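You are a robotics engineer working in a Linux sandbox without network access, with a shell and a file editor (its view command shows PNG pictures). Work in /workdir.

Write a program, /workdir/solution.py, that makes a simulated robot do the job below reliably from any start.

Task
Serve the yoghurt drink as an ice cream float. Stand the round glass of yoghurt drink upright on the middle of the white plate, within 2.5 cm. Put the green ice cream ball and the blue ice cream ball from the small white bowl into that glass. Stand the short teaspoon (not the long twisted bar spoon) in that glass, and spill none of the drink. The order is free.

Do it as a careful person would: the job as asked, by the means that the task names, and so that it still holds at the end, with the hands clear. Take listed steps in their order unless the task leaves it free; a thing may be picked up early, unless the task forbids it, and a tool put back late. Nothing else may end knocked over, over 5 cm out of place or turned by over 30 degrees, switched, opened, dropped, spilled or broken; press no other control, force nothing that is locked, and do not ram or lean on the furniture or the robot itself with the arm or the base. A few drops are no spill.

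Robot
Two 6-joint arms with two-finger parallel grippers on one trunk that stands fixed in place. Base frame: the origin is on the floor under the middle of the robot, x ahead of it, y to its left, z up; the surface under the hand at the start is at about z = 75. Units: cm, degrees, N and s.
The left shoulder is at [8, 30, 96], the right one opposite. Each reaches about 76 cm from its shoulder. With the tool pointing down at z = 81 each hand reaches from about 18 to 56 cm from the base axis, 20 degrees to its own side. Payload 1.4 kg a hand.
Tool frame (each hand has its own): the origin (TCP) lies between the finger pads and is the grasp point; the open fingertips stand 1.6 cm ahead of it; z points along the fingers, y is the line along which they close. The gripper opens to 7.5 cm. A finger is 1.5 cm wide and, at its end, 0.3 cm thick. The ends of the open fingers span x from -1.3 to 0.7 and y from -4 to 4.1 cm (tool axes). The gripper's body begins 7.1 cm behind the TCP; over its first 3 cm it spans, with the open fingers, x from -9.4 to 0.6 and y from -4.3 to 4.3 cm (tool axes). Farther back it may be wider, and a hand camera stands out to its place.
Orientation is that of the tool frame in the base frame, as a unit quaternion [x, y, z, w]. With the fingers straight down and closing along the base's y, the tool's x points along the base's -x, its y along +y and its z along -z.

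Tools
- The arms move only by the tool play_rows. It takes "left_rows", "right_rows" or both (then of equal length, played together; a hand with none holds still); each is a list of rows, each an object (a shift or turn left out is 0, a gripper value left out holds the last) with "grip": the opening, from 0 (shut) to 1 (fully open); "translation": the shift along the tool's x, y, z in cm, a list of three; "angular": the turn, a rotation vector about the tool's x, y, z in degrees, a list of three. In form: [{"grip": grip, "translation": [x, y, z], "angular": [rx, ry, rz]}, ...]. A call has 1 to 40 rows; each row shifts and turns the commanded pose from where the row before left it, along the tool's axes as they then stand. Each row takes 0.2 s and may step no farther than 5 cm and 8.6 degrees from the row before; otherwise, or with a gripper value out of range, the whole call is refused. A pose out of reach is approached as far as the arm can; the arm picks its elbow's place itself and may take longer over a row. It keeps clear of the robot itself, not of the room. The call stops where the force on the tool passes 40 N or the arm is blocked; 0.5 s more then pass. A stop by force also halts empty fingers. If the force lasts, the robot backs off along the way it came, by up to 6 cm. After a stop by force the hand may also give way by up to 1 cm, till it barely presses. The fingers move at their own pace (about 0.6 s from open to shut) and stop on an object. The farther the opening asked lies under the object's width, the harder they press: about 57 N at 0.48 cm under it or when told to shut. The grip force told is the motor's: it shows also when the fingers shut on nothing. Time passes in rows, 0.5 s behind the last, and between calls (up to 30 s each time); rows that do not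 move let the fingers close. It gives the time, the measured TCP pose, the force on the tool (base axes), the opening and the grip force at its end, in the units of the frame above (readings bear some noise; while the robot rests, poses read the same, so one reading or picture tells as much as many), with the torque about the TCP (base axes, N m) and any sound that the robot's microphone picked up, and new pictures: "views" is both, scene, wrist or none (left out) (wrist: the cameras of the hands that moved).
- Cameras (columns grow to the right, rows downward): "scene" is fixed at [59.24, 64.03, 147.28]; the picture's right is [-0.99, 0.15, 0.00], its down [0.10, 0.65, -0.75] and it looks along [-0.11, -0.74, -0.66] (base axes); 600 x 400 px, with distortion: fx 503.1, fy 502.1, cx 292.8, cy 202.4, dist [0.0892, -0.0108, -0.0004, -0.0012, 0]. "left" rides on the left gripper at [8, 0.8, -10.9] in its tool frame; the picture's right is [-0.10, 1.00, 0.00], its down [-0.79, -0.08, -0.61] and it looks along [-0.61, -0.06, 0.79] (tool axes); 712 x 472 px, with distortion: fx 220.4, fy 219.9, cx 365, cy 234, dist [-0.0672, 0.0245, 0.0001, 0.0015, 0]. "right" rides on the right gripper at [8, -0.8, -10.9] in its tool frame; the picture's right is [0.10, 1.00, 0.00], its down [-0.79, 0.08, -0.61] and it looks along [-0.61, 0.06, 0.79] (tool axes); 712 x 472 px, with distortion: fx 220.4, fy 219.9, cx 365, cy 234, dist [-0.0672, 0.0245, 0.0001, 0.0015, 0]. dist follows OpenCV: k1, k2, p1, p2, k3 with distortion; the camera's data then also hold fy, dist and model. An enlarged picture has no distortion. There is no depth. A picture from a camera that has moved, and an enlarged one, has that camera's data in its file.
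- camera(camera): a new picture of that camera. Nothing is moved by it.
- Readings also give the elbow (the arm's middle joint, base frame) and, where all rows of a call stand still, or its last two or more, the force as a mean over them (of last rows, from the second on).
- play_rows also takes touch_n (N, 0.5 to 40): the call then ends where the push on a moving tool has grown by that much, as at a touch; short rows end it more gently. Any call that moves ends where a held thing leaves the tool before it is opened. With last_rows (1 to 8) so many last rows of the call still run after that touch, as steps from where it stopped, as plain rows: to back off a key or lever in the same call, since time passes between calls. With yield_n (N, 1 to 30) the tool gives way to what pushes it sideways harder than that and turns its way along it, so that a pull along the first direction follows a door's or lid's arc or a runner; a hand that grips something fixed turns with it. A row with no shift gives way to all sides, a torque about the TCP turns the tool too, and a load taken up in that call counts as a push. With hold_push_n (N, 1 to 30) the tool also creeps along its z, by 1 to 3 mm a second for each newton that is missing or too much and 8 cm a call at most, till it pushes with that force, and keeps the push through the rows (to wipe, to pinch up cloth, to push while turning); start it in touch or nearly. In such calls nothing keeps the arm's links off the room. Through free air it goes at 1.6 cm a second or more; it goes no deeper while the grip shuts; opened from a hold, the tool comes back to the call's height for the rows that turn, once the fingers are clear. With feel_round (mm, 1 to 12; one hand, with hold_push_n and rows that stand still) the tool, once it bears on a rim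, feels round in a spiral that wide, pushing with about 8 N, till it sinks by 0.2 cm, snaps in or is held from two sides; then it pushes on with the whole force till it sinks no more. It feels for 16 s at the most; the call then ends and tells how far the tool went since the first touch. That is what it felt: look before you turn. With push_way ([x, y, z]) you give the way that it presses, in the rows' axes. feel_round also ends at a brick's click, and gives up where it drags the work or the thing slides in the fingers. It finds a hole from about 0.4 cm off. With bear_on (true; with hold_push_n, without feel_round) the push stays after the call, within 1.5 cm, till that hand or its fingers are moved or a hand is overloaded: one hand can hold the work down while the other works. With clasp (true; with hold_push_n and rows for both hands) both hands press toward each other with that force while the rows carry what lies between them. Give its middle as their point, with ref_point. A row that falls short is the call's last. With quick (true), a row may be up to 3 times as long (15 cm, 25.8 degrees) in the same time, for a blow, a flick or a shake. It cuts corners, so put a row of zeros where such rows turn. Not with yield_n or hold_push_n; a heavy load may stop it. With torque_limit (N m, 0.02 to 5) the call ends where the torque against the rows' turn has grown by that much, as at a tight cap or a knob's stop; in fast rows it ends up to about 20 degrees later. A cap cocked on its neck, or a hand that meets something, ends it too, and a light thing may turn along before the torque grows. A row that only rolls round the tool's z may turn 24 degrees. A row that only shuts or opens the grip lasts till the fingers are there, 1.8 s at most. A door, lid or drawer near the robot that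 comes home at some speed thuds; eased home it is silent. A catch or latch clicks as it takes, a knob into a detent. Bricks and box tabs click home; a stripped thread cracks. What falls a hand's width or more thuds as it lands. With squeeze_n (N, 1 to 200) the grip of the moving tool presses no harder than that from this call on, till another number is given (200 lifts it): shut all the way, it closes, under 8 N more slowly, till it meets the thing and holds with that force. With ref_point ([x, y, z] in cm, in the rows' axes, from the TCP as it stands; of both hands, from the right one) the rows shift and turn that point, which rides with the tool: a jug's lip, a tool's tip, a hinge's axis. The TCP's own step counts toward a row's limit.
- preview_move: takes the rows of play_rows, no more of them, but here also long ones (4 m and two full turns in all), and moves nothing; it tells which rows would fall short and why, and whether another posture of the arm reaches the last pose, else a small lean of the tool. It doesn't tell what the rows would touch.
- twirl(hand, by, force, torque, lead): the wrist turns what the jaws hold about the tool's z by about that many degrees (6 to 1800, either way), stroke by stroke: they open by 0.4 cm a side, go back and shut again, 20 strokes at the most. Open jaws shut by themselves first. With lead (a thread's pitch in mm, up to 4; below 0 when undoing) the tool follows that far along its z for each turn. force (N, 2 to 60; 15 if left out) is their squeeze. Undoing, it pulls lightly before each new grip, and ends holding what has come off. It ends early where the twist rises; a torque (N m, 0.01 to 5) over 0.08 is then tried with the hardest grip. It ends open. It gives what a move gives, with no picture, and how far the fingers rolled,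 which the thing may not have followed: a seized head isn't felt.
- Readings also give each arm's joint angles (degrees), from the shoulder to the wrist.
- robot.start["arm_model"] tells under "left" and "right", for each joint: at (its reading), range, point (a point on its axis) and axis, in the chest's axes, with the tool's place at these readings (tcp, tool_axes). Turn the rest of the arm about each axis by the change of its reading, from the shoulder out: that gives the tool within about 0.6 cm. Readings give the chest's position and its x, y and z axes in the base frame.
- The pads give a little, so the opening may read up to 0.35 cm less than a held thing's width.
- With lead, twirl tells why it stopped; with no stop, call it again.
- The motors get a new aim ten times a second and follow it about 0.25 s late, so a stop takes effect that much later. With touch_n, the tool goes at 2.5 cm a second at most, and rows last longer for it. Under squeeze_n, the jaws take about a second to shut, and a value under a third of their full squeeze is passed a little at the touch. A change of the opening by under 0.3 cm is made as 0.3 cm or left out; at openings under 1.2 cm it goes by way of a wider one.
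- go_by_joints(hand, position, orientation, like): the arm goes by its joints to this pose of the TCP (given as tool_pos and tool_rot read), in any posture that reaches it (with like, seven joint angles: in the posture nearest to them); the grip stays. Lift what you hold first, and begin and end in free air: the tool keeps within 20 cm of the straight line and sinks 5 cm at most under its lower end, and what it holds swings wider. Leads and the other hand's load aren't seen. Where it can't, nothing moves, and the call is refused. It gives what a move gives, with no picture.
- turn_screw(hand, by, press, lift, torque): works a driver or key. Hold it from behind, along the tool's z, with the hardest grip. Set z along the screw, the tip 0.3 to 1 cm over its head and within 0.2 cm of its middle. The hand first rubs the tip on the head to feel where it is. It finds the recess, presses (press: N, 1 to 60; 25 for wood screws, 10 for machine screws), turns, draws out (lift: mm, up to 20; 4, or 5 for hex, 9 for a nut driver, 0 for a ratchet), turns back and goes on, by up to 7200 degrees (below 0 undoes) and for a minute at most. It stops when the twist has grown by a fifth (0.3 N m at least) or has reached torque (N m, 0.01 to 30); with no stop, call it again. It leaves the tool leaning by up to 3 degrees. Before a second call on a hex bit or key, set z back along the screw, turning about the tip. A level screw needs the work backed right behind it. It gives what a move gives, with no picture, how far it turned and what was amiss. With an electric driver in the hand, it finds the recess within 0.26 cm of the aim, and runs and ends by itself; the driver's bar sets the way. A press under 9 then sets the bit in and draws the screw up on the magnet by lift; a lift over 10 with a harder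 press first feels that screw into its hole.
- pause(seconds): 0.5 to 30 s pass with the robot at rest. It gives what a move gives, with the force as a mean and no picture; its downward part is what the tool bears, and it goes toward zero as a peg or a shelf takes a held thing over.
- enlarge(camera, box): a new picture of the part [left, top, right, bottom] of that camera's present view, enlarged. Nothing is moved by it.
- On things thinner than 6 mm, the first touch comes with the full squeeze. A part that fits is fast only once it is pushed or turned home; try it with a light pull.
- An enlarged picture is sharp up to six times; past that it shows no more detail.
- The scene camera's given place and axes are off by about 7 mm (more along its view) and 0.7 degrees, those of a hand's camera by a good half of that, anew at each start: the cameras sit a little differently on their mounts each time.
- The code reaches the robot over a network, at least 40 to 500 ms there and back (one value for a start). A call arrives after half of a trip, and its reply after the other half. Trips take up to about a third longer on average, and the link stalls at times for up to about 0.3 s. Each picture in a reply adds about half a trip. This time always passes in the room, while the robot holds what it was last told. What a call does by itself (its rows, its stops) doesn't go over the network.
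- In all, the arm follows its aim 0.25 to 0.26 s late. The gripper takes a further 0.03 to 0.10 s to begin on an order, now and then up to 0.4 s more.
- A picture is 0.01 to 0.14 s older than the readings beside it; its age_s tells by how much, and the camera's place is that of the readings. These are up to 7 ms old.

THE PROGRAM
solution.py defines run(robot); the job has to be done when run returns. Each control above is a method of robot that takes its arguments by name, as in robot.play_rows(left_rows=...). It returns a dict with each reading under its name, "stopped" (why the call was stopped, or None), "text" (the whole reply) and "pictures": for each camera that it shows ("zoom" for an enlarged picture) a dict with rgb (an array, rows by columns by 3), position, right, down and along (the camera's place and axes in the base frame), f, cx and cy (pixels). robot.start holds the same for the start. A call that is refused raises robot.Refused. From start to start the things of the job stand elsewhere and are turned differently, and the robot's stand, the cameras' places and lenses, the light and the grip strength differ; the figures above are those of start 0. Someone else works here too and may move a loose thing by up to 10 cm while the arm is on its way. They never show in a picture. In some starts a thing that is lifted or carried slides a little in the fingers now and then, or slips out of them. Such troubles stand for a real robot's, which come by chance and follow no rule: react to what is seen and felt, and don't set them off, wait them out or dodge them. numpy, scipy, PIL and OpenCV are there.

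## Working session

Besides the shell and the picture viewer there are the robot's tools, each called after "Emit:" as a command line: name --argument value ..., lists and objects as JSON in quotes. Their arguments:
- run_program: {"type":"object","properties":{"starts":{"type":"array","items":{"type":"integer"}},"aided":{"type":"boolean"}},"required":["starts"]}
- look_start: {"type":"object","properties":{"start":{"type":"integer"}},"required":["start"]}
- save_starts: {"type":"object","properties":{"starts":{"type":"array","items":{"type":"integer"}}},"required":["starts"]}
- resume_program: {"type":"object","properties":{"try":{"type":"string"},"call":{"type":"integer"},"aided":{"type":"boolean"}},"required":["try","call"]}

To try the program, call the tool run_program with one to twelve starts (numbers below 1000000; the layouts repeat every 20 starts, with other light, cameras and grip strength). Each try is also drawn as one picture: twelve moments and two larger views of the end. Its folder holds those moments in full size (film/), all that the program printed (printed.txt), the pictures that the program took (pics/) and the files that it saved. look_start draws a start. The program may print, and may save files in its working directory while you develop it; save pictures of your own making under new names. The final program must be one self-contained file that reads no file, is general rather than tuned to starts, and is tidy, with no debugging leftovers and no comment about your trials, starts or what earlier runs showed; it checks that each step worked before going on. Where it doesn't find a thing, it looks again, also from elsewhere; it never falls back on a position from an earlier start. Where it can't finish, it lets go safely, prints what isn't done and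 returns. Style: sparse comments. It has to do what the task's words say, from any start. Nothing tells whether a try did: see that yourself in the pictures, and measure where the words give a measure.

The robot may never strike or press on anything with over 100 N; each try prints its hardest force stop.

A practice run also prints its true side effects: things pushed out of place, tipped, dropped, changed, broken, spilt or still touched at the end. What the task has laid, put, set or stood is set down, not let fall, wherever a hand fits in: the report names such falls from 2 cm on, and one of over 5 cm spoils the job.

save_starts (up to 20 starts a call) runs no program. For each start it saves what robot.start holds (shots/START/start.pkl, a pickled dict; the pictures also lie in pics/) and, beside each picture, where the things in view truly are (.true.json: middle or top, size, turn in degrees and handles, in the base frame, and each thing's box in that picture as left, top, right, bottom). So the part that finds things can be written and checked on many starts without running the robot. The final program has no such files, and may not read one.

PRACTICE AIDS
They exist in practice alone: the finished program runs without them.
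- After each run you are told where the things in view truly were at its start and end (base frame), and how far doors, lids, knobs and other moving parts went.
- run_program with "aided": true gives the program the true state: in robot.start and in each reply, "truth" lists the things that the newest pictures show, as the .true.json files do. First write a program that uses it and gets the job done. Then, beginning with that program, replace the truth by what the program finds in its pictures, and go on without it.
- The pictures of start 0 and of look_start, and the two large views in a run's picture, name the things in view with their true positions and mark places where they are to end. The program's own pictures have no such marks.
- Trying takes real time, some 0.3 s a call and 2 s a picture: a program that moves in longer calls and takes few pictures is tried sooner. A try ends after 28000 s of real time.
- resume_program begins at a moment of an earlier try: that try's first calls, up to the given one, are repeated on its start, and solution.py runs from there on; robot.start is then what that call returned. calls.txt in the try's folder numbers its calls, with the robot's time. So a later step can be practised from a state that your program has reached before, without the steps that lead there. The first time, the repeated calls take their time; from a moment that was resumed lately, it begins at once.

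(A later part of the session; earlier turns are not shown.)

View /workdir/runs/010_start17/film.png

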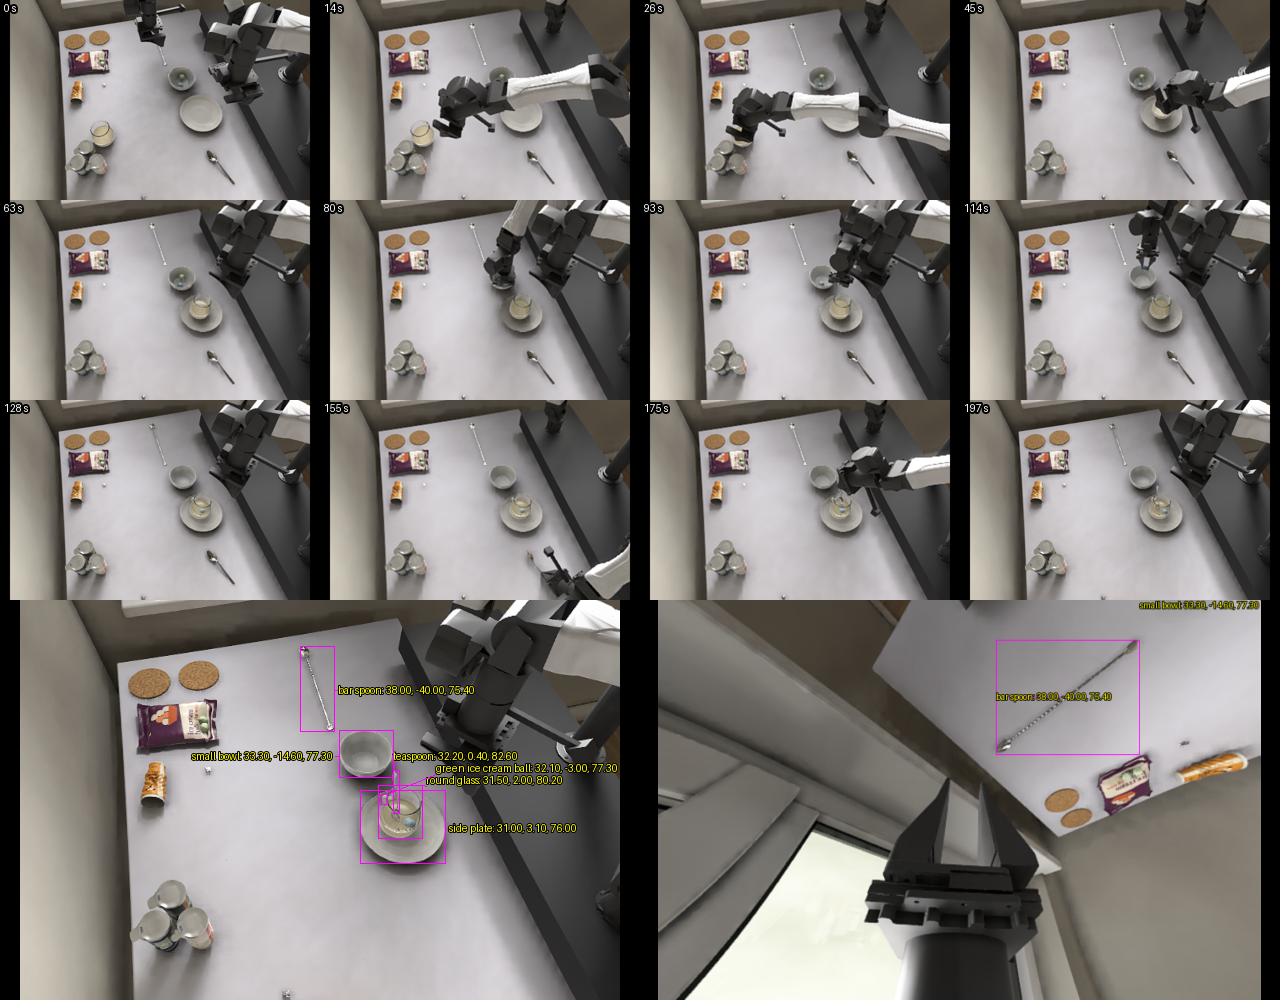

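```bash
cd /workdir && cut -c1-230 runs/010_start17/moves.txt
```

```text
    . 1 r n=6 p=[ 33.73 -29.94 102.16] lag=[ 0.1  -0.01 -0.47] [-0.   0.9 -0.1] F=[5.2, 0.7, 0.7] w=7.49 0.0  
    . 2 r n=10 p=[ 23.72 -51.   102.54] lag=[-0.04  0.18 -0.09] [-0.1  0.2  0.1] F=[-1.2, 2.8, -3.6] w=7.49 0.1  
    . 3 l n=8 p=[ 27.58  12.74 102.54] lag=[-0.01 -0.01 -0.09] [0.  0.4 0.1] F=[2.6, -2.4, 1.8] w=7.49 0.0  
    . 4 l n=3 p=[ 23.82   8.84 102.58] lag=[ 0.06  0.01 -0.05] [0.1 0.4 0.5] F=[2.1, -0.3, 0.7] w=7.49 0.0  
[5 8s] survey plate 0.89 [31.4  4. ] d=[0.4 0.9]
[5 8s] survey bowl 0.87 [ 34.2 -13.2] d=[0.2 0.8]
[5 8s] survey glass 1.31 [71.2  5.4] d=[1.  1.3]
    . 6 l n=1 p=[ 25.21  10.25 102.54] lag=[-0.1   0.02 -0.09] [ 0.1  0.4 -0.1] F=[3.4, -2.9, 2.0] w=7.49 0.0  
    . 7 l n=5 p=[28.92  6.42 92.09] lag=[-0.01 -0.11  0.46] [-0.3 -0.2 -0.2] F=[-0.6, -0.4, 2.7] w=7.49 0.1  
[8 11s] fit plate [30.31  3.69 75.46] tilt [ 7.7 -2. ] score 0.61  d=[-0.69  0.59  0.46] tcp [28.94  6.41 92.11]
    . 9 l n=12 p=[60.77  8.56 92.39] lag=[-0.28 -0.04  0.29] [ 0.2  0.  -0.1] F=[-9.3, 3.3, -0.9] w=7.49 0.0  
[10 14s] fit glass [69.6   3.74 76.13] tilt [2.  3.1] score 0.77  d=[-0.6  -0.36  1.13] tcp [60.83  8.56 92.43]
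    . 11 l n=5 p=[65.12  5.77 88.44] lag=[0.13 0.09 0.73] [-0.2 -0.7 -0.2] F=[-11.5, 5.0, 0.4] w=7.49 0.0  
    . 12 l n=1 p=[64.88  5.57 88.07] lag=[0.31 0.02 0.8 ] [-0.2 -0.6 -0.3] F=[1.3, -0.8, 1.8] w=7.49 0.1  
    . 13 l n=1 p=[64.5   5.7  87.37] lag=[0.11 0.08 0.17] [ 0.1  0.1 -0.3] F=[3.3, -0.2, 0.9] w=7.49 0.1  
    . 14 l n=1 p=[64.42  5.73 87.35] lag=[-0.18  0.17 -0.48] [ 0.2  0.5 -0.3] F=[-4.3, 2.4, -0.8] w=7.49 0.0  
[15 19s] fit glass [69.78  3.57 76.32] tilt [1.5 2.8] score 0.75  d=[-0.42 -0.53  1.32] tcp [64.52  5.72 87.39]
    . 16 l n=3 p=[67.84  4.32 87.28] lag=[0.15 0.03 0.66] [-0.2 -0.6 -0.3] F=[-9.8, 4.3, -0.3] w=7.49 0.1  
[17 21s] fit glass [69.96  3.83 76.37] tilt [1.4 2.9] score 0.76  d=[-0.24 -0.27  1.37] tcp [67.9   4.3  87.32]
    . 18 l n=6 p=[70.21  3.79 85.08] lag=[ 0.4  -0.01  1.32] [-0.2 -1.7  0.2] F=[-9.0, 4.2, 1.1] w=7.49 0.2  
[19 23s] fit glass [70.3   4.12 76.38] tilt [1.6 2.9] score 0.75  d=[-0.    0.02  1.38] tcp [70.26  3.8  85.14]
    . 20 l n=2 p=[70.28  4.01 84.31] lag=[ 0.38 -0.11  1.19] [-0.  -1.2  0.2] F=[-9.4, 3.1, 1.3] w=7.49 0.1  
    . 21 l n=1 p=[70.15  4.17 83.85] lag=[ 0.23 -0.06  0.6 ] [ 0.2 -0.8  0.2] F=[4.5, -2.8, 0.2] w=7.49 0.1  
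    . 22 l n=2 p=[70.15  4.12 84.25] lag=[ 0.09 -0.06  0.42] [ 0.2 -0.6  0.1] F=[-11.5, 4.0, 0.6] w=7.49 0.1  
    . 23 l n=1 p=[70.28  4.14 84.84] lag=[ 0.07 -0.04  0.82] [ 0.  -0.7  0.1] F=[-10.7, 4.8, -0.9] w=7.49 0.1  
    . 24 l n=4 p=[70.38  4.08 84.86] lag=[ 0.17 -0.1   0.84] [-0.1 -1.   0.2] F=[-0.7, 1.3, 1.5] w=6.96 29.5  
[25 29s] fit glass [70.43  4.11 76.39] tilt [1.6 3.1] score 0.77  d=[0.23 0.11 1.39] tcp [70.45  4.06 84.87]
[25 29s] route left pitch 55 hang [ 0.05  0.03 -8.47] turn -46 height 87.1
    . 26 l n=5 p=[69.75  4.29 85.05] lag=[ 0.01 -0.07 -1.25] [0.3 0.2 0.2] F=[13.5, -5.6, -1.6] w=6.96 29.7  
    . 27 l n=5 p=[69.18  4.59 85.16] lag=[-0.73  0.26 -3.23] [1.3 3.2 0.1] F=[2.6, -0.5, -4.1] w=6.96 29.2  
    . 28 l n=5 p=[69.86  4.24 87.86] lag=[-0.78  0.25 -2.5 ] [ 1.3  3.5 -0.1] F=[1.5, -0.8, -2.0] w=6.96 28.9  
    . 29 l n=9 p=[59.9   4.53 87.13] lag=[-0.84  0.67 -3.05] [2.1 4.6 0.7] F=[7.4, -3.0, -4.9] w=6.96 29.5  
    . 30 l n=9 p=[50.08  4.08 88.21] lag=[-0.81  0.78 -2.34] [2.3 4.1 0.9] F=[6.4, -2.8, -3.5] w=6.96 29.0  
    . 31 l n=9 p=[40.43  3.78 87.8 ] lag=[-0.54  0.72 -1.86] [2.1 3.5 0.9] F=[5.2, -1.9, -3.4] w=6.96 29.3  
    . 32 l n=9 p=[30.34  3.77 87.67] lag=[-0.45  0.79 -1.33] [2.1 2.4 0.7] F=[2.2, -2.0, -4.4] w=6.96 29.0  
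[33 44s] fit plate [30.46  2.14 76.48] tilt [2.5 1.6] score 0.64  d=[-0.54 -0.96  1.48] tcp [30.4   3.71 87.7 ]
    . 34 l n=2 p=[30.02  2.41 87.13] lag=[-0.83  1.04 -1.34] [2.2 2.2 0.1] F=[-2.3, 3.3, -3.6] w=6.96 29.7  
[35 45s] fit plate [30.33  1.99 76.39] tilt [2.7 2.5] score 0.72  d=[-0.67 -1.11  1.39] tcp [30.09  2.33 87.21]
    . 36 l n=1 p=[30.36  2.01 87.21] lag=[-0.74  1.04 -1.26] [ 2.   2.1 -0. ] F=[-2.9, 4.9, -1.2] w=6.96 29.1  
    . 37 l n=2 p=[30.43  1.84 87.05] lag=[-0.61  0.87 -1.02] [2. 2. 0.] F=[-1.2, 0.8, 0.1] w=6.96 29.5  
    . 38 l n=2 p=[30.47  1.81 86.8 ] lag=[-0.47  0.74 -0.87] [1.7 1.8 0.1] F=[0.4, 1.0, 0.9] w=6.96 29.2  
    . 39 l n=2 p=[30.31  1.91 86.4 ] lag=[-0.51  0.72 -0.87] [1.7 1.8 0.1] F=[0.1, 0.9, -0.1] w=6.96 29.3  
    . 40 l n=2 p=[30.3   1.85 85.94] lag=[-0.5   0.6  -0.93] [1.7 1.8 0.1] F=[2.8, -0.7, -1.1] w=6.96 29.0  
    . 41 l n=2 p=[30.28  1.93 85.55] lag=[-0.5   0.59 -0.92] [1.8 1.9 0.1] F=[0.3, -0.2, 0.4] w=6.96 29.4  
    . 42 l n=2 p=[30.46  1.85 85.52] lag=[-0.31  0.46 -0.55] [1.3 1.3 0.2] F=[-0.8, 0.9, 1.5] w=6.96 29.1  
    . 43 l n=2 p=[30.45  1.74 85.48] lag=[-0.2   0.26 -0.19] [0.7 0.9 0.2] F=[0.0, 0.6, 2.6] w=6.96 29.2  
[43 53s] set down True [ 0.18 -0.27  0.01]
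    . 44 l n=2 p=[30.53  1.65 85.62] lag=[-0.12  0.17 -0.05] [0.6 0.5 0.2] F=[-0.9, 1.4, 2.2] w=7.49 0.0  
    . 45 l n=5 p=[30.17  2.32 87.89] lag=[-0.08 -0.08 -0.28] [0.2 0.4 0.4] F=[1.3, -1.9, -2.3] w=7.49 0.1  
    . 46 l n=4 p=[28.76  5.19 92.65] lag=[-0.29  0.04 -0.52] [0.5 0.5 0.5] F=[0.3, -1.0, -2.6] w=7.49 0.0  
    . 47 l n=11 p=[28.18  4.44 92.29] lag=[ 0.   -0.01  0.06] [-0.7 -0.2 -0.5] F=[-1.4, 3.0, -1.0] w=7.49 0.0  
[48 60s] fit glass [30.53  0.86 75.32] tilt [ 4.9 -0.6] score 0.65  d=[-0.77 -1.24 -0.28] tcp [28.2   4.43 92.28]
[48 60s] fit plate [30.22  1.68 77.05] tilt [-4.3 -0.5] score 0.61  d=[-0.78 -1.42  2.05] tcp [28.2   4.43 92.28]
[48 60s] off the middle [ 0.31 -0.82 -1.73]
    . 49 l n=5 p=[ 24.25   8.93 102.12] lag=[ 0.14 -0.2  -0.51] [ 0.3  0.6 -0.1] F=[0.8, -1.6, -0.7] w=7.49 0.1  
    . 50 r n=16 p=[ 29.71 -15.73 102.43] lag=[ 0.1  -0.09 -0.2 ] [ 0.1  0.3 -0.1] F=[2.0, 0.4, 1.0] w=7.49 0.1  
    . 51 r n=5 p=[ 30.73 -15.08  89.9 ] lag=[0.28 0.05 0.23] [ 0.1 -0.1 -0.1] F=[3.5, 1.3, 2.1] w=7.49 0.0  
[52 68s] fit bowl [ 34.18 -14.02  75.37] tilt [ 2.2 -1.4] score 0.63  d=[ 0.18 -0.02  0.37] tcp [ 30.66 -15.1   89.92]
[52 68s] fit green [ 33.43 -15.9   77.06] tilt [0. 0.] score 0.75 0.76 d=[0.43 0.1  0.36] tcp [ 30.66 -15.1   89.92]
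[52 68s] fit blue [ 35.3  -12.22  77.08] tilt [0. 0.] score 0.72 0.74 d=[ 0.3  -0.22  0.38] tcp [ 30.66 -15.1   89.92]
[52 68s] ball grasp right 0.52 z [ 0.  0. -1.] x [-0.31 -0.95  0.  ]
    . 53 r n=9 p=[ 33.42 -16.17  88.06] lag=[ 0.05 -0.08  0.1 ] [ 0.1 -0.2 -0.5] F=[0.5, 0.1, 0.5] w=3.89 0.0  
[54 72s] fit bowl [ 34.27 -14.42  75.05] tilt [-0.1 -1. ] score 0.74  d=[ 0.27 -0.42  0.05] tcp [ 33.38 -16.25  88.09]
[54 72s] fit green [ 33.31 -16.32  76.74] tilt [0. 0.] score 0.67 0.72 d=[ 0.31 -0.32  0.04] tcp [ 33.38 -16.25  88.09]
[54 72s] fit blue [ 35.25 -12.47  76.75] tilt [0. 0.] score 0.66 0.69 d=[ 0.25 -0.47  0.05] tcp [ 33.38 -16.25  88.09]
    . 55 r n=7 p=[ 33.38 -16.26  81.14] lag=[0.2  0.17 0.4 ] [ 0.4 -0.6 -0.3] F=[-0.7, 0.3, 1.7] w=3.89 0.1  
    . 56 r n=1 p=[ 33.2  -16.52  80.84] lag=[0.17 0.16 0.4 ] [ 0.3 -0.5 -0.2] F=[-2.0, -1.6, 2.2] w=3.89 0.0  
[57 76s] fit bowl [ 34.01 -14.3   75.02] tilt [0.9 0.8] score 0.69  d=[ 0.01 -0.3   0.02] tcp [ 33.12 -16.57  80.83]
[57 76s] fit green [ 33.02 -16.39  76.73] tilt [0. 0.] score 0.6 0.7 d=[ 0.02 -0.39  0.03] tcp [ 33.12 -16.57  80.83]
[57 76s] fit blue [ 34.91 -12.24  76.71] tilt [0. 0.] score 0.55 0.7 d=[-0.09 -0.24  0.01] tcp [ 33.12 -16.57  80.83]
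    . 58 r n=7 p=[ 33.34 -16.34  77.66] lag=[0.55 0.42 0.44] [ 0.9 -1.3 -0. ] F=[0.1, 1.1, 2.3] w=3.89 0.1  
    . 59 r n=1 p=[ 33.08 -16.46  77.36] lag=[0.66 0.56 0.17] [ 1.1 -1.3 -0.1] F=[3.0, 2.6, 1.5] w=3.89 0.1  
    . 60 r n=1 p=[ 32.91 -16.59  77.34] lag=[ 0.61  0.57 -0.11] [ 1.1 -1.1 -0.1] F=[3.2, 3.0, -0.8] w=3.89 0.0  
    . 61 r n=1 p=[ 32.74 -16.73  77.51] lag=[ 0.39  0.44 -0.22] [ 0.7 -0.6 -0.2] F=[4.5, 3.6, -2.0] w=3.89 0.0  
    . 63 r n=7 p=[ 32.35 -17.1   77.56] lag=[-0.    0.07 -0.17] [ 0.3  0.  -0.2] F=[1.1, 1.6, -0.3] w=1.88 6.2  
    . 65 r n=11 p=[ 32.13 -17.3   87.74] lag=[-0.22 -0.13 -0.43] [-0.2  0.7 -0. ] F=[2.7, 1.6, -2.7] w=1.88 7.0  
    . 66 r n=14 p=[31.13 -3.34 89.92] lag=[ 0.85 -3.88 -0.41] [-3.9  0.9  3. ] F=[-3.0, -4.8, -0.7] w=1.88 7.1  ['right hand out of reach, approached as far as the arm can: row 12 (row 12: the arm would meet the other arm; short b
[67 90s] fit glass [31.47  1.74 75.51] tilt [-0.4  0.6] score 0.65  d=[ 0.17 -0.36 -0.09] tcp [31.05 -3.42 89.89]
    . 68 r n=8 p=[31.12 -3.31 89.93] lag=[-0.11 -4.75  2.62] [ 0.1 -0.1 -0. ] F=[-2.6, -4.7, -1.6] w=1.88 7.0  ['right hand out of reach, approached as far as the arm can: row 1 (row 1: the arm would meet the other arm; short by 0
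[69 92s] fit glass [31.54  1.85 75.42] tilt [-0.3  0.7] score 0.64  d=[ 0.24 -0.25 -0.18] tcp [31.03 -3.4  89.91]
    . 70 r n=12 p=[31.11 -3.3  89.93] lag=[-0.19 -4.85  6.11] [-0.  -0.   0.2] F=[-2.5, -4.7, -1.4] w=1.88 6.8  ['right hand out of reach, approached as far as the arm can: row 1 (row 1: the arm would meet the other arm; short by 
[71 93s]    TRUE green [31.2, -3.0, 89.2] yaw -109.0 tilt 6 [87.9, 90.5]
    . 72 r n=4 p=[31.13 -3.35 89.94] lag=[ 0.02 -0.05  0.01] [-0.   0.1 -0.1] F=[-0.9, -1.3, -0.1] w=2.48 0.1  ['heard: thud']
    . 73 r n=9 p=[31.11 -3.32 89.95] lag=[ 0.   -0.02 -6.98] [ 0.1  0.1 -0.1] F=[-0.7, -1.9, -1.2] w=2.48 0.1  ['right hand out of reach, approached as far as the arm can: row 1 (row 1: the arm would meet the other arm; short by 0
[74 96s]    TRUE green [32.1, -2.9, 77.2] yaw 115.0 tilt 114 [75.2, 79.2]
    . 75 r n=5 p=[ 31.39 -15.51  89.8 ] lag=[0.1  0.32 0.1 ] [ 0.  -0.1  0.6] F=[4.7, 2.6, 0.3] w=7.49 0.0  
[76 97s] fit bowl [ 33.29 -14.75  74.97] tilt [1. 0.] score 0.56  d=[-0.01 -0.15 -0.03] tcp [ 31.35 -15.54  89.79]
[76 97s] fit green [ 34.89 -18.45  76.66] tilt [0. 0.] score 0.06 0.06 d=[  2.79 -15.55  -0.54] tcp [ 31.35 -15.54  89.79]
[76 97s] fit blue [ 34.49 -12.67  76.68] tilt [0. 0.] score 0.72 0.76 d=[ 0.09 -0.17 -0.02] tcp [ 31.35 -15.54  89.79]
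[76 97s] ball grasp right 0.37 z [ 0.24  0.44 -0.87] x [-0.42 -0.76 -0.5 ]
    . 77 r n=8 p=[ 34.2  -12.76  87.46] lag=[0.   0.45 0.1 ] [-0.   0.1  0.1] F=[6.0, 1.8, 0.0] w=4.22 0.1  
[78 101s] fit bowl [ 33.11 -14.66  74.74] tilt [0.1 1.8] score 0.57  d=[-0.19 -0.06 -0.26] tcp [ 34.14 -12.86  87.44]
[78 101s] fit green [ 35.97 -17.42  76.45] tilt [0. 0.] score 0.02 0.03 d=[  3.87 -14.52  -0.75] tcp [ 34.14 -12.86  87.44]
[78 101s] fit blue [ 34.07 -12.83  76.44] tilt [0. 0.] score 0.61 0.72 d=[-0.33 -0.33 -0.26] tcp [ 34.14 -12.86  87.44]
    . 79 r n=6 p=[ 34.05 -13.32  80.81] lag=[0.26 0.51 0.58] [ 0.4 -0.7  0.1] F=[-1.1, 0.4, 2.3] w=3.93 0.1  
    . 80 r n=1 p=[ 33.8  -13.4   80.24] lag=[0.26 0.48 0.5 ] [ 0.4 -0.7  0.2] F=[0.0, 0.1, 2.1] w=3.93 0.2  
[81 105s] fit bowl [ 33.31 -14.72  74.84] tilt [1.2 0.3] score 0.57  d=[ 0.01 -0.12 -0.16] tcp [ 33.76 -13.5   80.22]
[81 105s] fit green [ 36.15 -16.85  76.54] tilt [0. 0.] score 0.1 0.03 d=[  4.05 -13.95  -0.66] tcp [ 33.76 -13.5   80.22]
[81 105s] fit blue [ 34.17 -12.54  76.54] tilt [0. 0.] score 0.6 0.74 d=[-0.23 -0.04 -0.16] tcp [ 33.76 -13.5   80.22]
    . 82 r n=7 p=[ 33.98 -13.16  77.22] lag=[0.37 0.42 0.51] [ 0.4 -0.8  0.3] F=[1.1, -0.4, 2.7] w=3.93 0.1  
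    . 84 r n=7 p=[ 33.91 -13.05  77.11] lag=[0.3  0.53 0.4 ] [ 0.7 -0.8  0.3] F=[-1.1, -0.7, 0.8] w=1.95 4.7  
    . 86 r n=11 p=[ 33.35 -13.43  87.13] lag=[-0.26  0.15 -0.47] [0.1 0.6 0.3] F=[-0.9, 0.0, -3.4] w=1.95 4.3  
    . 87 r n=12 p=[32.46 -1.21 90.41] lag=[ 1.16 -2.76 -0.01] [ 2.9 -0.4  2. ] F=[-3.3, -4.5, -0.8] w=1.95 4.7  ['right hand out of reach, approached as far as the arm can: row 10 (row 10: the arm would meet the other arm; short b
[88 117s] fit glass [31.57  2.25 75.37] tilt [0.2 0.5] score 0.6  d=[ 0.27  0.15 -0.23] tcp [32.37 -1.25 90.43]
    . 89 r n=7 p=[32.11 -0.66 89.95] lag=[ 0.78 -2.61  2.78] [-0.3  0.3  0.4] F=[-2.3, -3.3, -0.5] w=1.95 4.8  ['right hand out of reach, approached as far as the arm can: row 2 (row 2: the arm would meet the other arm; short by 0
[90 118s] fit glass [31.57  2.15 75.4 ] tilt [0.  0.5] score 0.6  d=[ 0.27  0.05 -0.2 ] tcp [32.05 -0.75 89.94]
    . 91 r n=10 p=[32.11 -0.65 89.96] lag=[ 0.78 -2.5   6.16] [ 0.1 -0.1 -0. ] F=[-2.5, -3.4, -0.7] w=1.95 5.0  ['right hand out of reach, approached as far as the arm can: row 1 (row 1: the arm would meet the other arm; short by 
[92 120s]    TRUE blue [32.3, -0.2, 89.2] yaw -94.0 tilt 19 [87.6, 90.9]
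    . 93 r n=4 p=[32.1  -0.63 89.96] lag=[-0.01  0.02  0.  ] [-0.1 -0.2 -0.3] F=[-1.2, -2.9, 0.2] w=2.54 0.0  
    . 94 r n=9 p=[32.14 -0.59 90.01] lag=[ 0.03  0.06 -6.95] [-0.1 -0.2 -0.3] F=[-2.2, -3.4, -0.3] w=2.54 0.0  ['right hand out of reach, approached as far as the arm can: row 2 (row 2: the arm would meet the other arm; short by 0
[95 122s]    TRUE blue [30.9, 3.5, 78.5] yaw -138.0 tilt 89 [77.0, 80.0]
    . 96 r n=7 p=[32.14 -0.59 90.01] lag=[  7.52   8.98 -12.62] [10.1 -6.8  5.7] F=[-2.8, -3.4, -1.8] w=2.54 0.0  ['right hand out of reach, approached as far as the arm can: row 1 (row 1: the arm would meet the other arm; short b
    . 97 r n=23 p=[ 23.74 -50.87 102.33] lag=[-0.02  0.31 -0.3 ] [0.5 0.2 0.3] F=[-1.0, 2.4, -3.9] w=2.54 0.0  
[98 128s] guess spoon 0.75 [31.8 26.8] d=[0.5 1.7]
    . 99 l n=8 p=[ 33.35  26.   102.41] lag=[-0.01 -0.11 -0.22] [ 0.1  0.2 -0.3] F=[1.6, -0.1, -0.1] w=7.49 0.1  
    . 100 l n=6 p=[27.71 26.89 90.81] lag=[ 0.29 -0.07  0.16] [ 0.2  0.2 -0.1] F=[3.4, -0.2, 1.9] w=7.49 0.0  
[101 137s] fit spoon [31.84 23.36 75.  ] 288 score 0.76 d=[ 0.54 -1.74  0.  ] -2 tcp [27.7  26.91 90.81]
[101 137s] spoon plan left z [ 0.13 -0.4  -0.91] entry pitch 53 heading -62
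    . 102 l n=24 p=[30.87 26.63 86.76] lag=[0.11 0.   0.06] [ 0.4 -0.6 -0.9] F=[1.2, 0.1, 0.3] w=3.2 0.1  
[103 145s] fit spoon [32.34 24.86 75.  ] -70 score 0.8 d=[ 1.04 -0.24  0.  ] 0 tcp [30.85 26.61 86.78]
    . 104 l n=8 p=[31.24 28.06 79.71] lag=[ 0.22 -0.02  0.07] [ 0.5 -0.5 -0.2] F=[0.6, -0.7, 1.4] w=3.2 0.0  
[105 148s] fit spoon [31.71 24.99 75.  ] -70 score 0.57 d=[ 0.41 -0.11  0.  ] 0 tcp [31.23 28.03 79.7 ]
    . 106 l n=2 p=[30.57 28.19 77.9 ] lag=[ 0.28 -0.03  0.06] [ 0.4 -0.3 -0.1] F=[0.6, -2.3, 1.5] w=3.2 0.0  
    . 107 l n=2 p=[30.51 28.16 77.65] lag=[ 0.25 -0.07  0.21] [ 0.4 -0.4 -0. ] F=[-0.5, 0.5, 4.7] w=3.17 0.1  
    . 108 l n=2 p=[30.51 28.13 77.63] lag=[ 0.25 -0.12  0.59] [-0.6 -0.6  0.2] F=[-1.0, 1.8, 8.7] w=3.17 0.1  
    . 109 l n=2 p=[30.51 28.16 77.61] lag=[ 0.25 -0.13  0.97] [-1.3 -0.8  0.3] F=[-4.5, 2.2, 13.2] w=3.17 0.1  
[109 152s] spoon touch True [ 0.   -0.04  0.91]
    . 111 l n=5 p=[31.41 28.42 77.52] lag=[1.15 0.13 0.88] [-0.9 -2.9  0.5] F=[-2.1, 2.4, 8.7] w=0.2 31.6  
    . 113 l n=10 p=[30.23 28.   86.34] lag=[-0.03 -0.29 -0.3 ] [-1.   0.1  0.1] F=[-0.3, 0.5, -2.7] w=0.2 31.1  
    . 114 l n=38 p=[28.26  8.47 96.55] lag=[-0.16  0.28 -0.76] [0.6 1.1 0.7] F=[-0.3, 1.6, -2.1] w=0.2 31.1  
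[115 166s] fit glass [29.98  1.49 77.11] tilt [3.9 3.2] score 0.69  d=[-1.32 -0.61  1.51] tcp [28.32  8.44 96.58]
[115 166s]    TRUE spoon [29.0, 9.5, 92.3] yaw 102.0 tilt 97 [85.4, 99.3]
    . 116 l n=6 p=[29.43  3.24 98.57] lag=[-0.19  0.34 -0.54] [ 0.4  0.5 -0.2] F=[-1.2, 2.4, -1.4] w=0.2 30.6  
    . 117 l n=1 p=[29.46  3.11 98.44] lag=[-0.19  0.26 -0.44] [ 0.5  0.6 -0.1] F=[-1.4, 1.4, -0.9] w=0.2 31.3  
[118 169s] fit glass [30.32  0.96 76.99] tilt [3.  2.9] score 0.64  d=[-0.98 -1.14  1.39] tcp [29.5   3.09 98.45]
[118 169s]    TRUE spoon [30.3, 4.2, 94.2] yaw 99.0 tilt 98 [87.3, 101.2]
    . 119 l n=5 p=[31.22 -0.45 98.25] lag=[-0.32  0.27 -0.46] [ 0.4  0.5 -0.2] F=[-2.7, 3.5, -2.0] w=0.2 31.5  
[120 171s]    TRUE spoon [32.1, 0.6, 94.1] yaw 98.0 tilt 98 [87.1, 101.0]
    . 121 l n=10 p=[31.7  -0.73 93.05] lag=[ 0.04 -0.    0.32] [-0.2 -0.1  0.1] F=[0.0, 0.0, 1.6] w=0.2 30.9  
    . 122 l n=2 p=[31.38 -0.56 92.19] lag=[ 0.07 -0.11  0.24] [-0.2 -0.1 -0.1] F=[0.6, 0.4, 1.8] w=0.2 31.2  
    . 123 l n=2 p=[31.33 -0.47 91.77] lag=[ 0.04 -0.08  0.22] [-0.1 -0.  -0.1] F=[-0.5, -0.2, 1.8] w=0.2 31.3  
    . 124 l n=2 p=[31.32 -0.47 91.37] lag=[ 0.03 -0.09  0.22] [-0.1 -0.  -0.1] F=[-0.1, -0.3, 2.9] w=0.2 31.5  
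    . 125 l n=2 p=[31.36 -0.5  91.01] lag=[ 0.05 -0.13  0.26] [-0.2 -0.1  0.1] F=[0.4, 0.6, 1.5] w=0.2 30.6  
    . 126 l n=2 p=[31.36 -0.45 90.59] lag=[ 0.06 -0.1   0.24] [-0.2 -0.1  0.1] F=[0.1, 0.4, 1.7] w=0.2 31.3  
    . 127 l n=2 p=[31.31 -0.47 90.14] lag=[ 0.02 -0.12  0.19] [-0.1 -0.  -0.1] F=[0.8, 1.1, 1.7] w=0.2 31.9  
    . 128 l n=2 p=[31.27 -0.44 89.82] lag=[-0.04 -0.1   0.27] [-0.1 -0.  -0.1] F=[-0.8, -0.7, 1.7] w=0.2 31.4  
    . 129 l n=2 p=[31.38 -0.46 89.39] lag=[ 0.02 -0.11  0.24] [-0.2 -0.1 -0.1] F=[-0.4, -0.5, 1.3] w=0.2 31.4  
    . 130 l n=2 p=[31.36 -0.46 89.03] lag=[ 0.02 -0.11  0.28] [-0.2 -0.1  0.1] F=[-0.1, -0.2, 3.1] w=0.2 31.5  
    . 131 l n=2 p=[31.4  -0.45 88.57] lag=[ 0.07 -0.1   0.22] [-0.1  0.   0. ] F=[-0.3, -1.1, 1.2] w=0.2 31.2  
    . 132 l n=2 p=[31.37 -0.5  88.09] lag=[ 0.07 -0.15  0.14] [-0.1  0.   0. ] F=[0.2, 0.4, 2.2] w=0.2 31.3  
    . 133 l n=2 p=[31.38 -0.55 87.77] lag=[ 0.1  -0.22  0.22] [-0.1 -0.  -0.1] F=[0.4, 1.0, 2.1] w=0.2 31.5  
    . 134 l n=2 p=[31.32 -0.41 87.39] lag=[ 0.06 -0.14  0.24] [-0.2 -0.1  0.1] F=[-0.3, -0.3, 3.1] w=0.2 31.4  
    . 135 l n=2 p=[31.49 -0.58 87.14] lag=[ 0.21 -0.28  0.39] [-0.5 -0.4 -0. ] F=[-1.4, 0.6, 2.5] w=0.2 31.4  
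    . 136 l n=2 p=[31.51 -0.59 86.85] lag=[ 0.32 -0.37  0.5 ] [-0.6 -0.5  0.1] F=[-0.7, -0.3, 3.1] w=0.2 31.5  
[136 188s] spoon in False [ 0.16 -0.13 -0.42]
[137 188s]    TRUE spoon [32.4, 0.3, 82.7] yaw 96.0 tilt 98 [75.7, 89.7]
    . 138 l n=4 p=[31.53 -0.62 86.88] lag=[ 0.34 -0.4   0.53] [-0.7 -0.7  0. ] F=[0.2, -0.6, 3.1] w=2.48 0.1  
    . 139 l n=9 p=[29.2   3.84 90.49] lag=[ 0.32 -0.37  0.14] [-0.2 -0.3  0.4] F=[1.7, -1.6, 0.5] w=2.48 0.1  
[140 192s]    TRUE spoon [32.2, 0.4, 82.6] yaw 86.0 tilt 97 [75.6, 89.7]
    . 141 l n=9 p=[28.05  3.7  94.27] lag=[0.01 0.02 0.05] [-0.5 -0.2 -0.2] F=[-2.4, 4.6, -2.9] w=7.49 0.0  
[142 195s] fit glass [30.24  1.17 76.27] tilt [4.8 0.1] score 0.65  d=[-1.26 -0.83  0.67] tcp [28.05  3.69 94.27]
[142 195s] fit plate [30.56  1.3  77.19] tilt [-5.1 -2.5] score 0.66  d=[-0.44 -1.8   2.19] tcp [28.05  3.69 94.27]
[142 195s] off the middle [-0.32 -0.13 -0.92]
    . 143 l n=4 p=[ 23.73   8.75 102.07] lag=[-0.01 -0.06 -0.56] [ 0.4  0.5 -0.2] F=[1.7, -1.9, 0.9] w=7.49 0.0  
[143 198s] spent {'play_rows': (103, 796), 'camera': (40, 72)} 896
```

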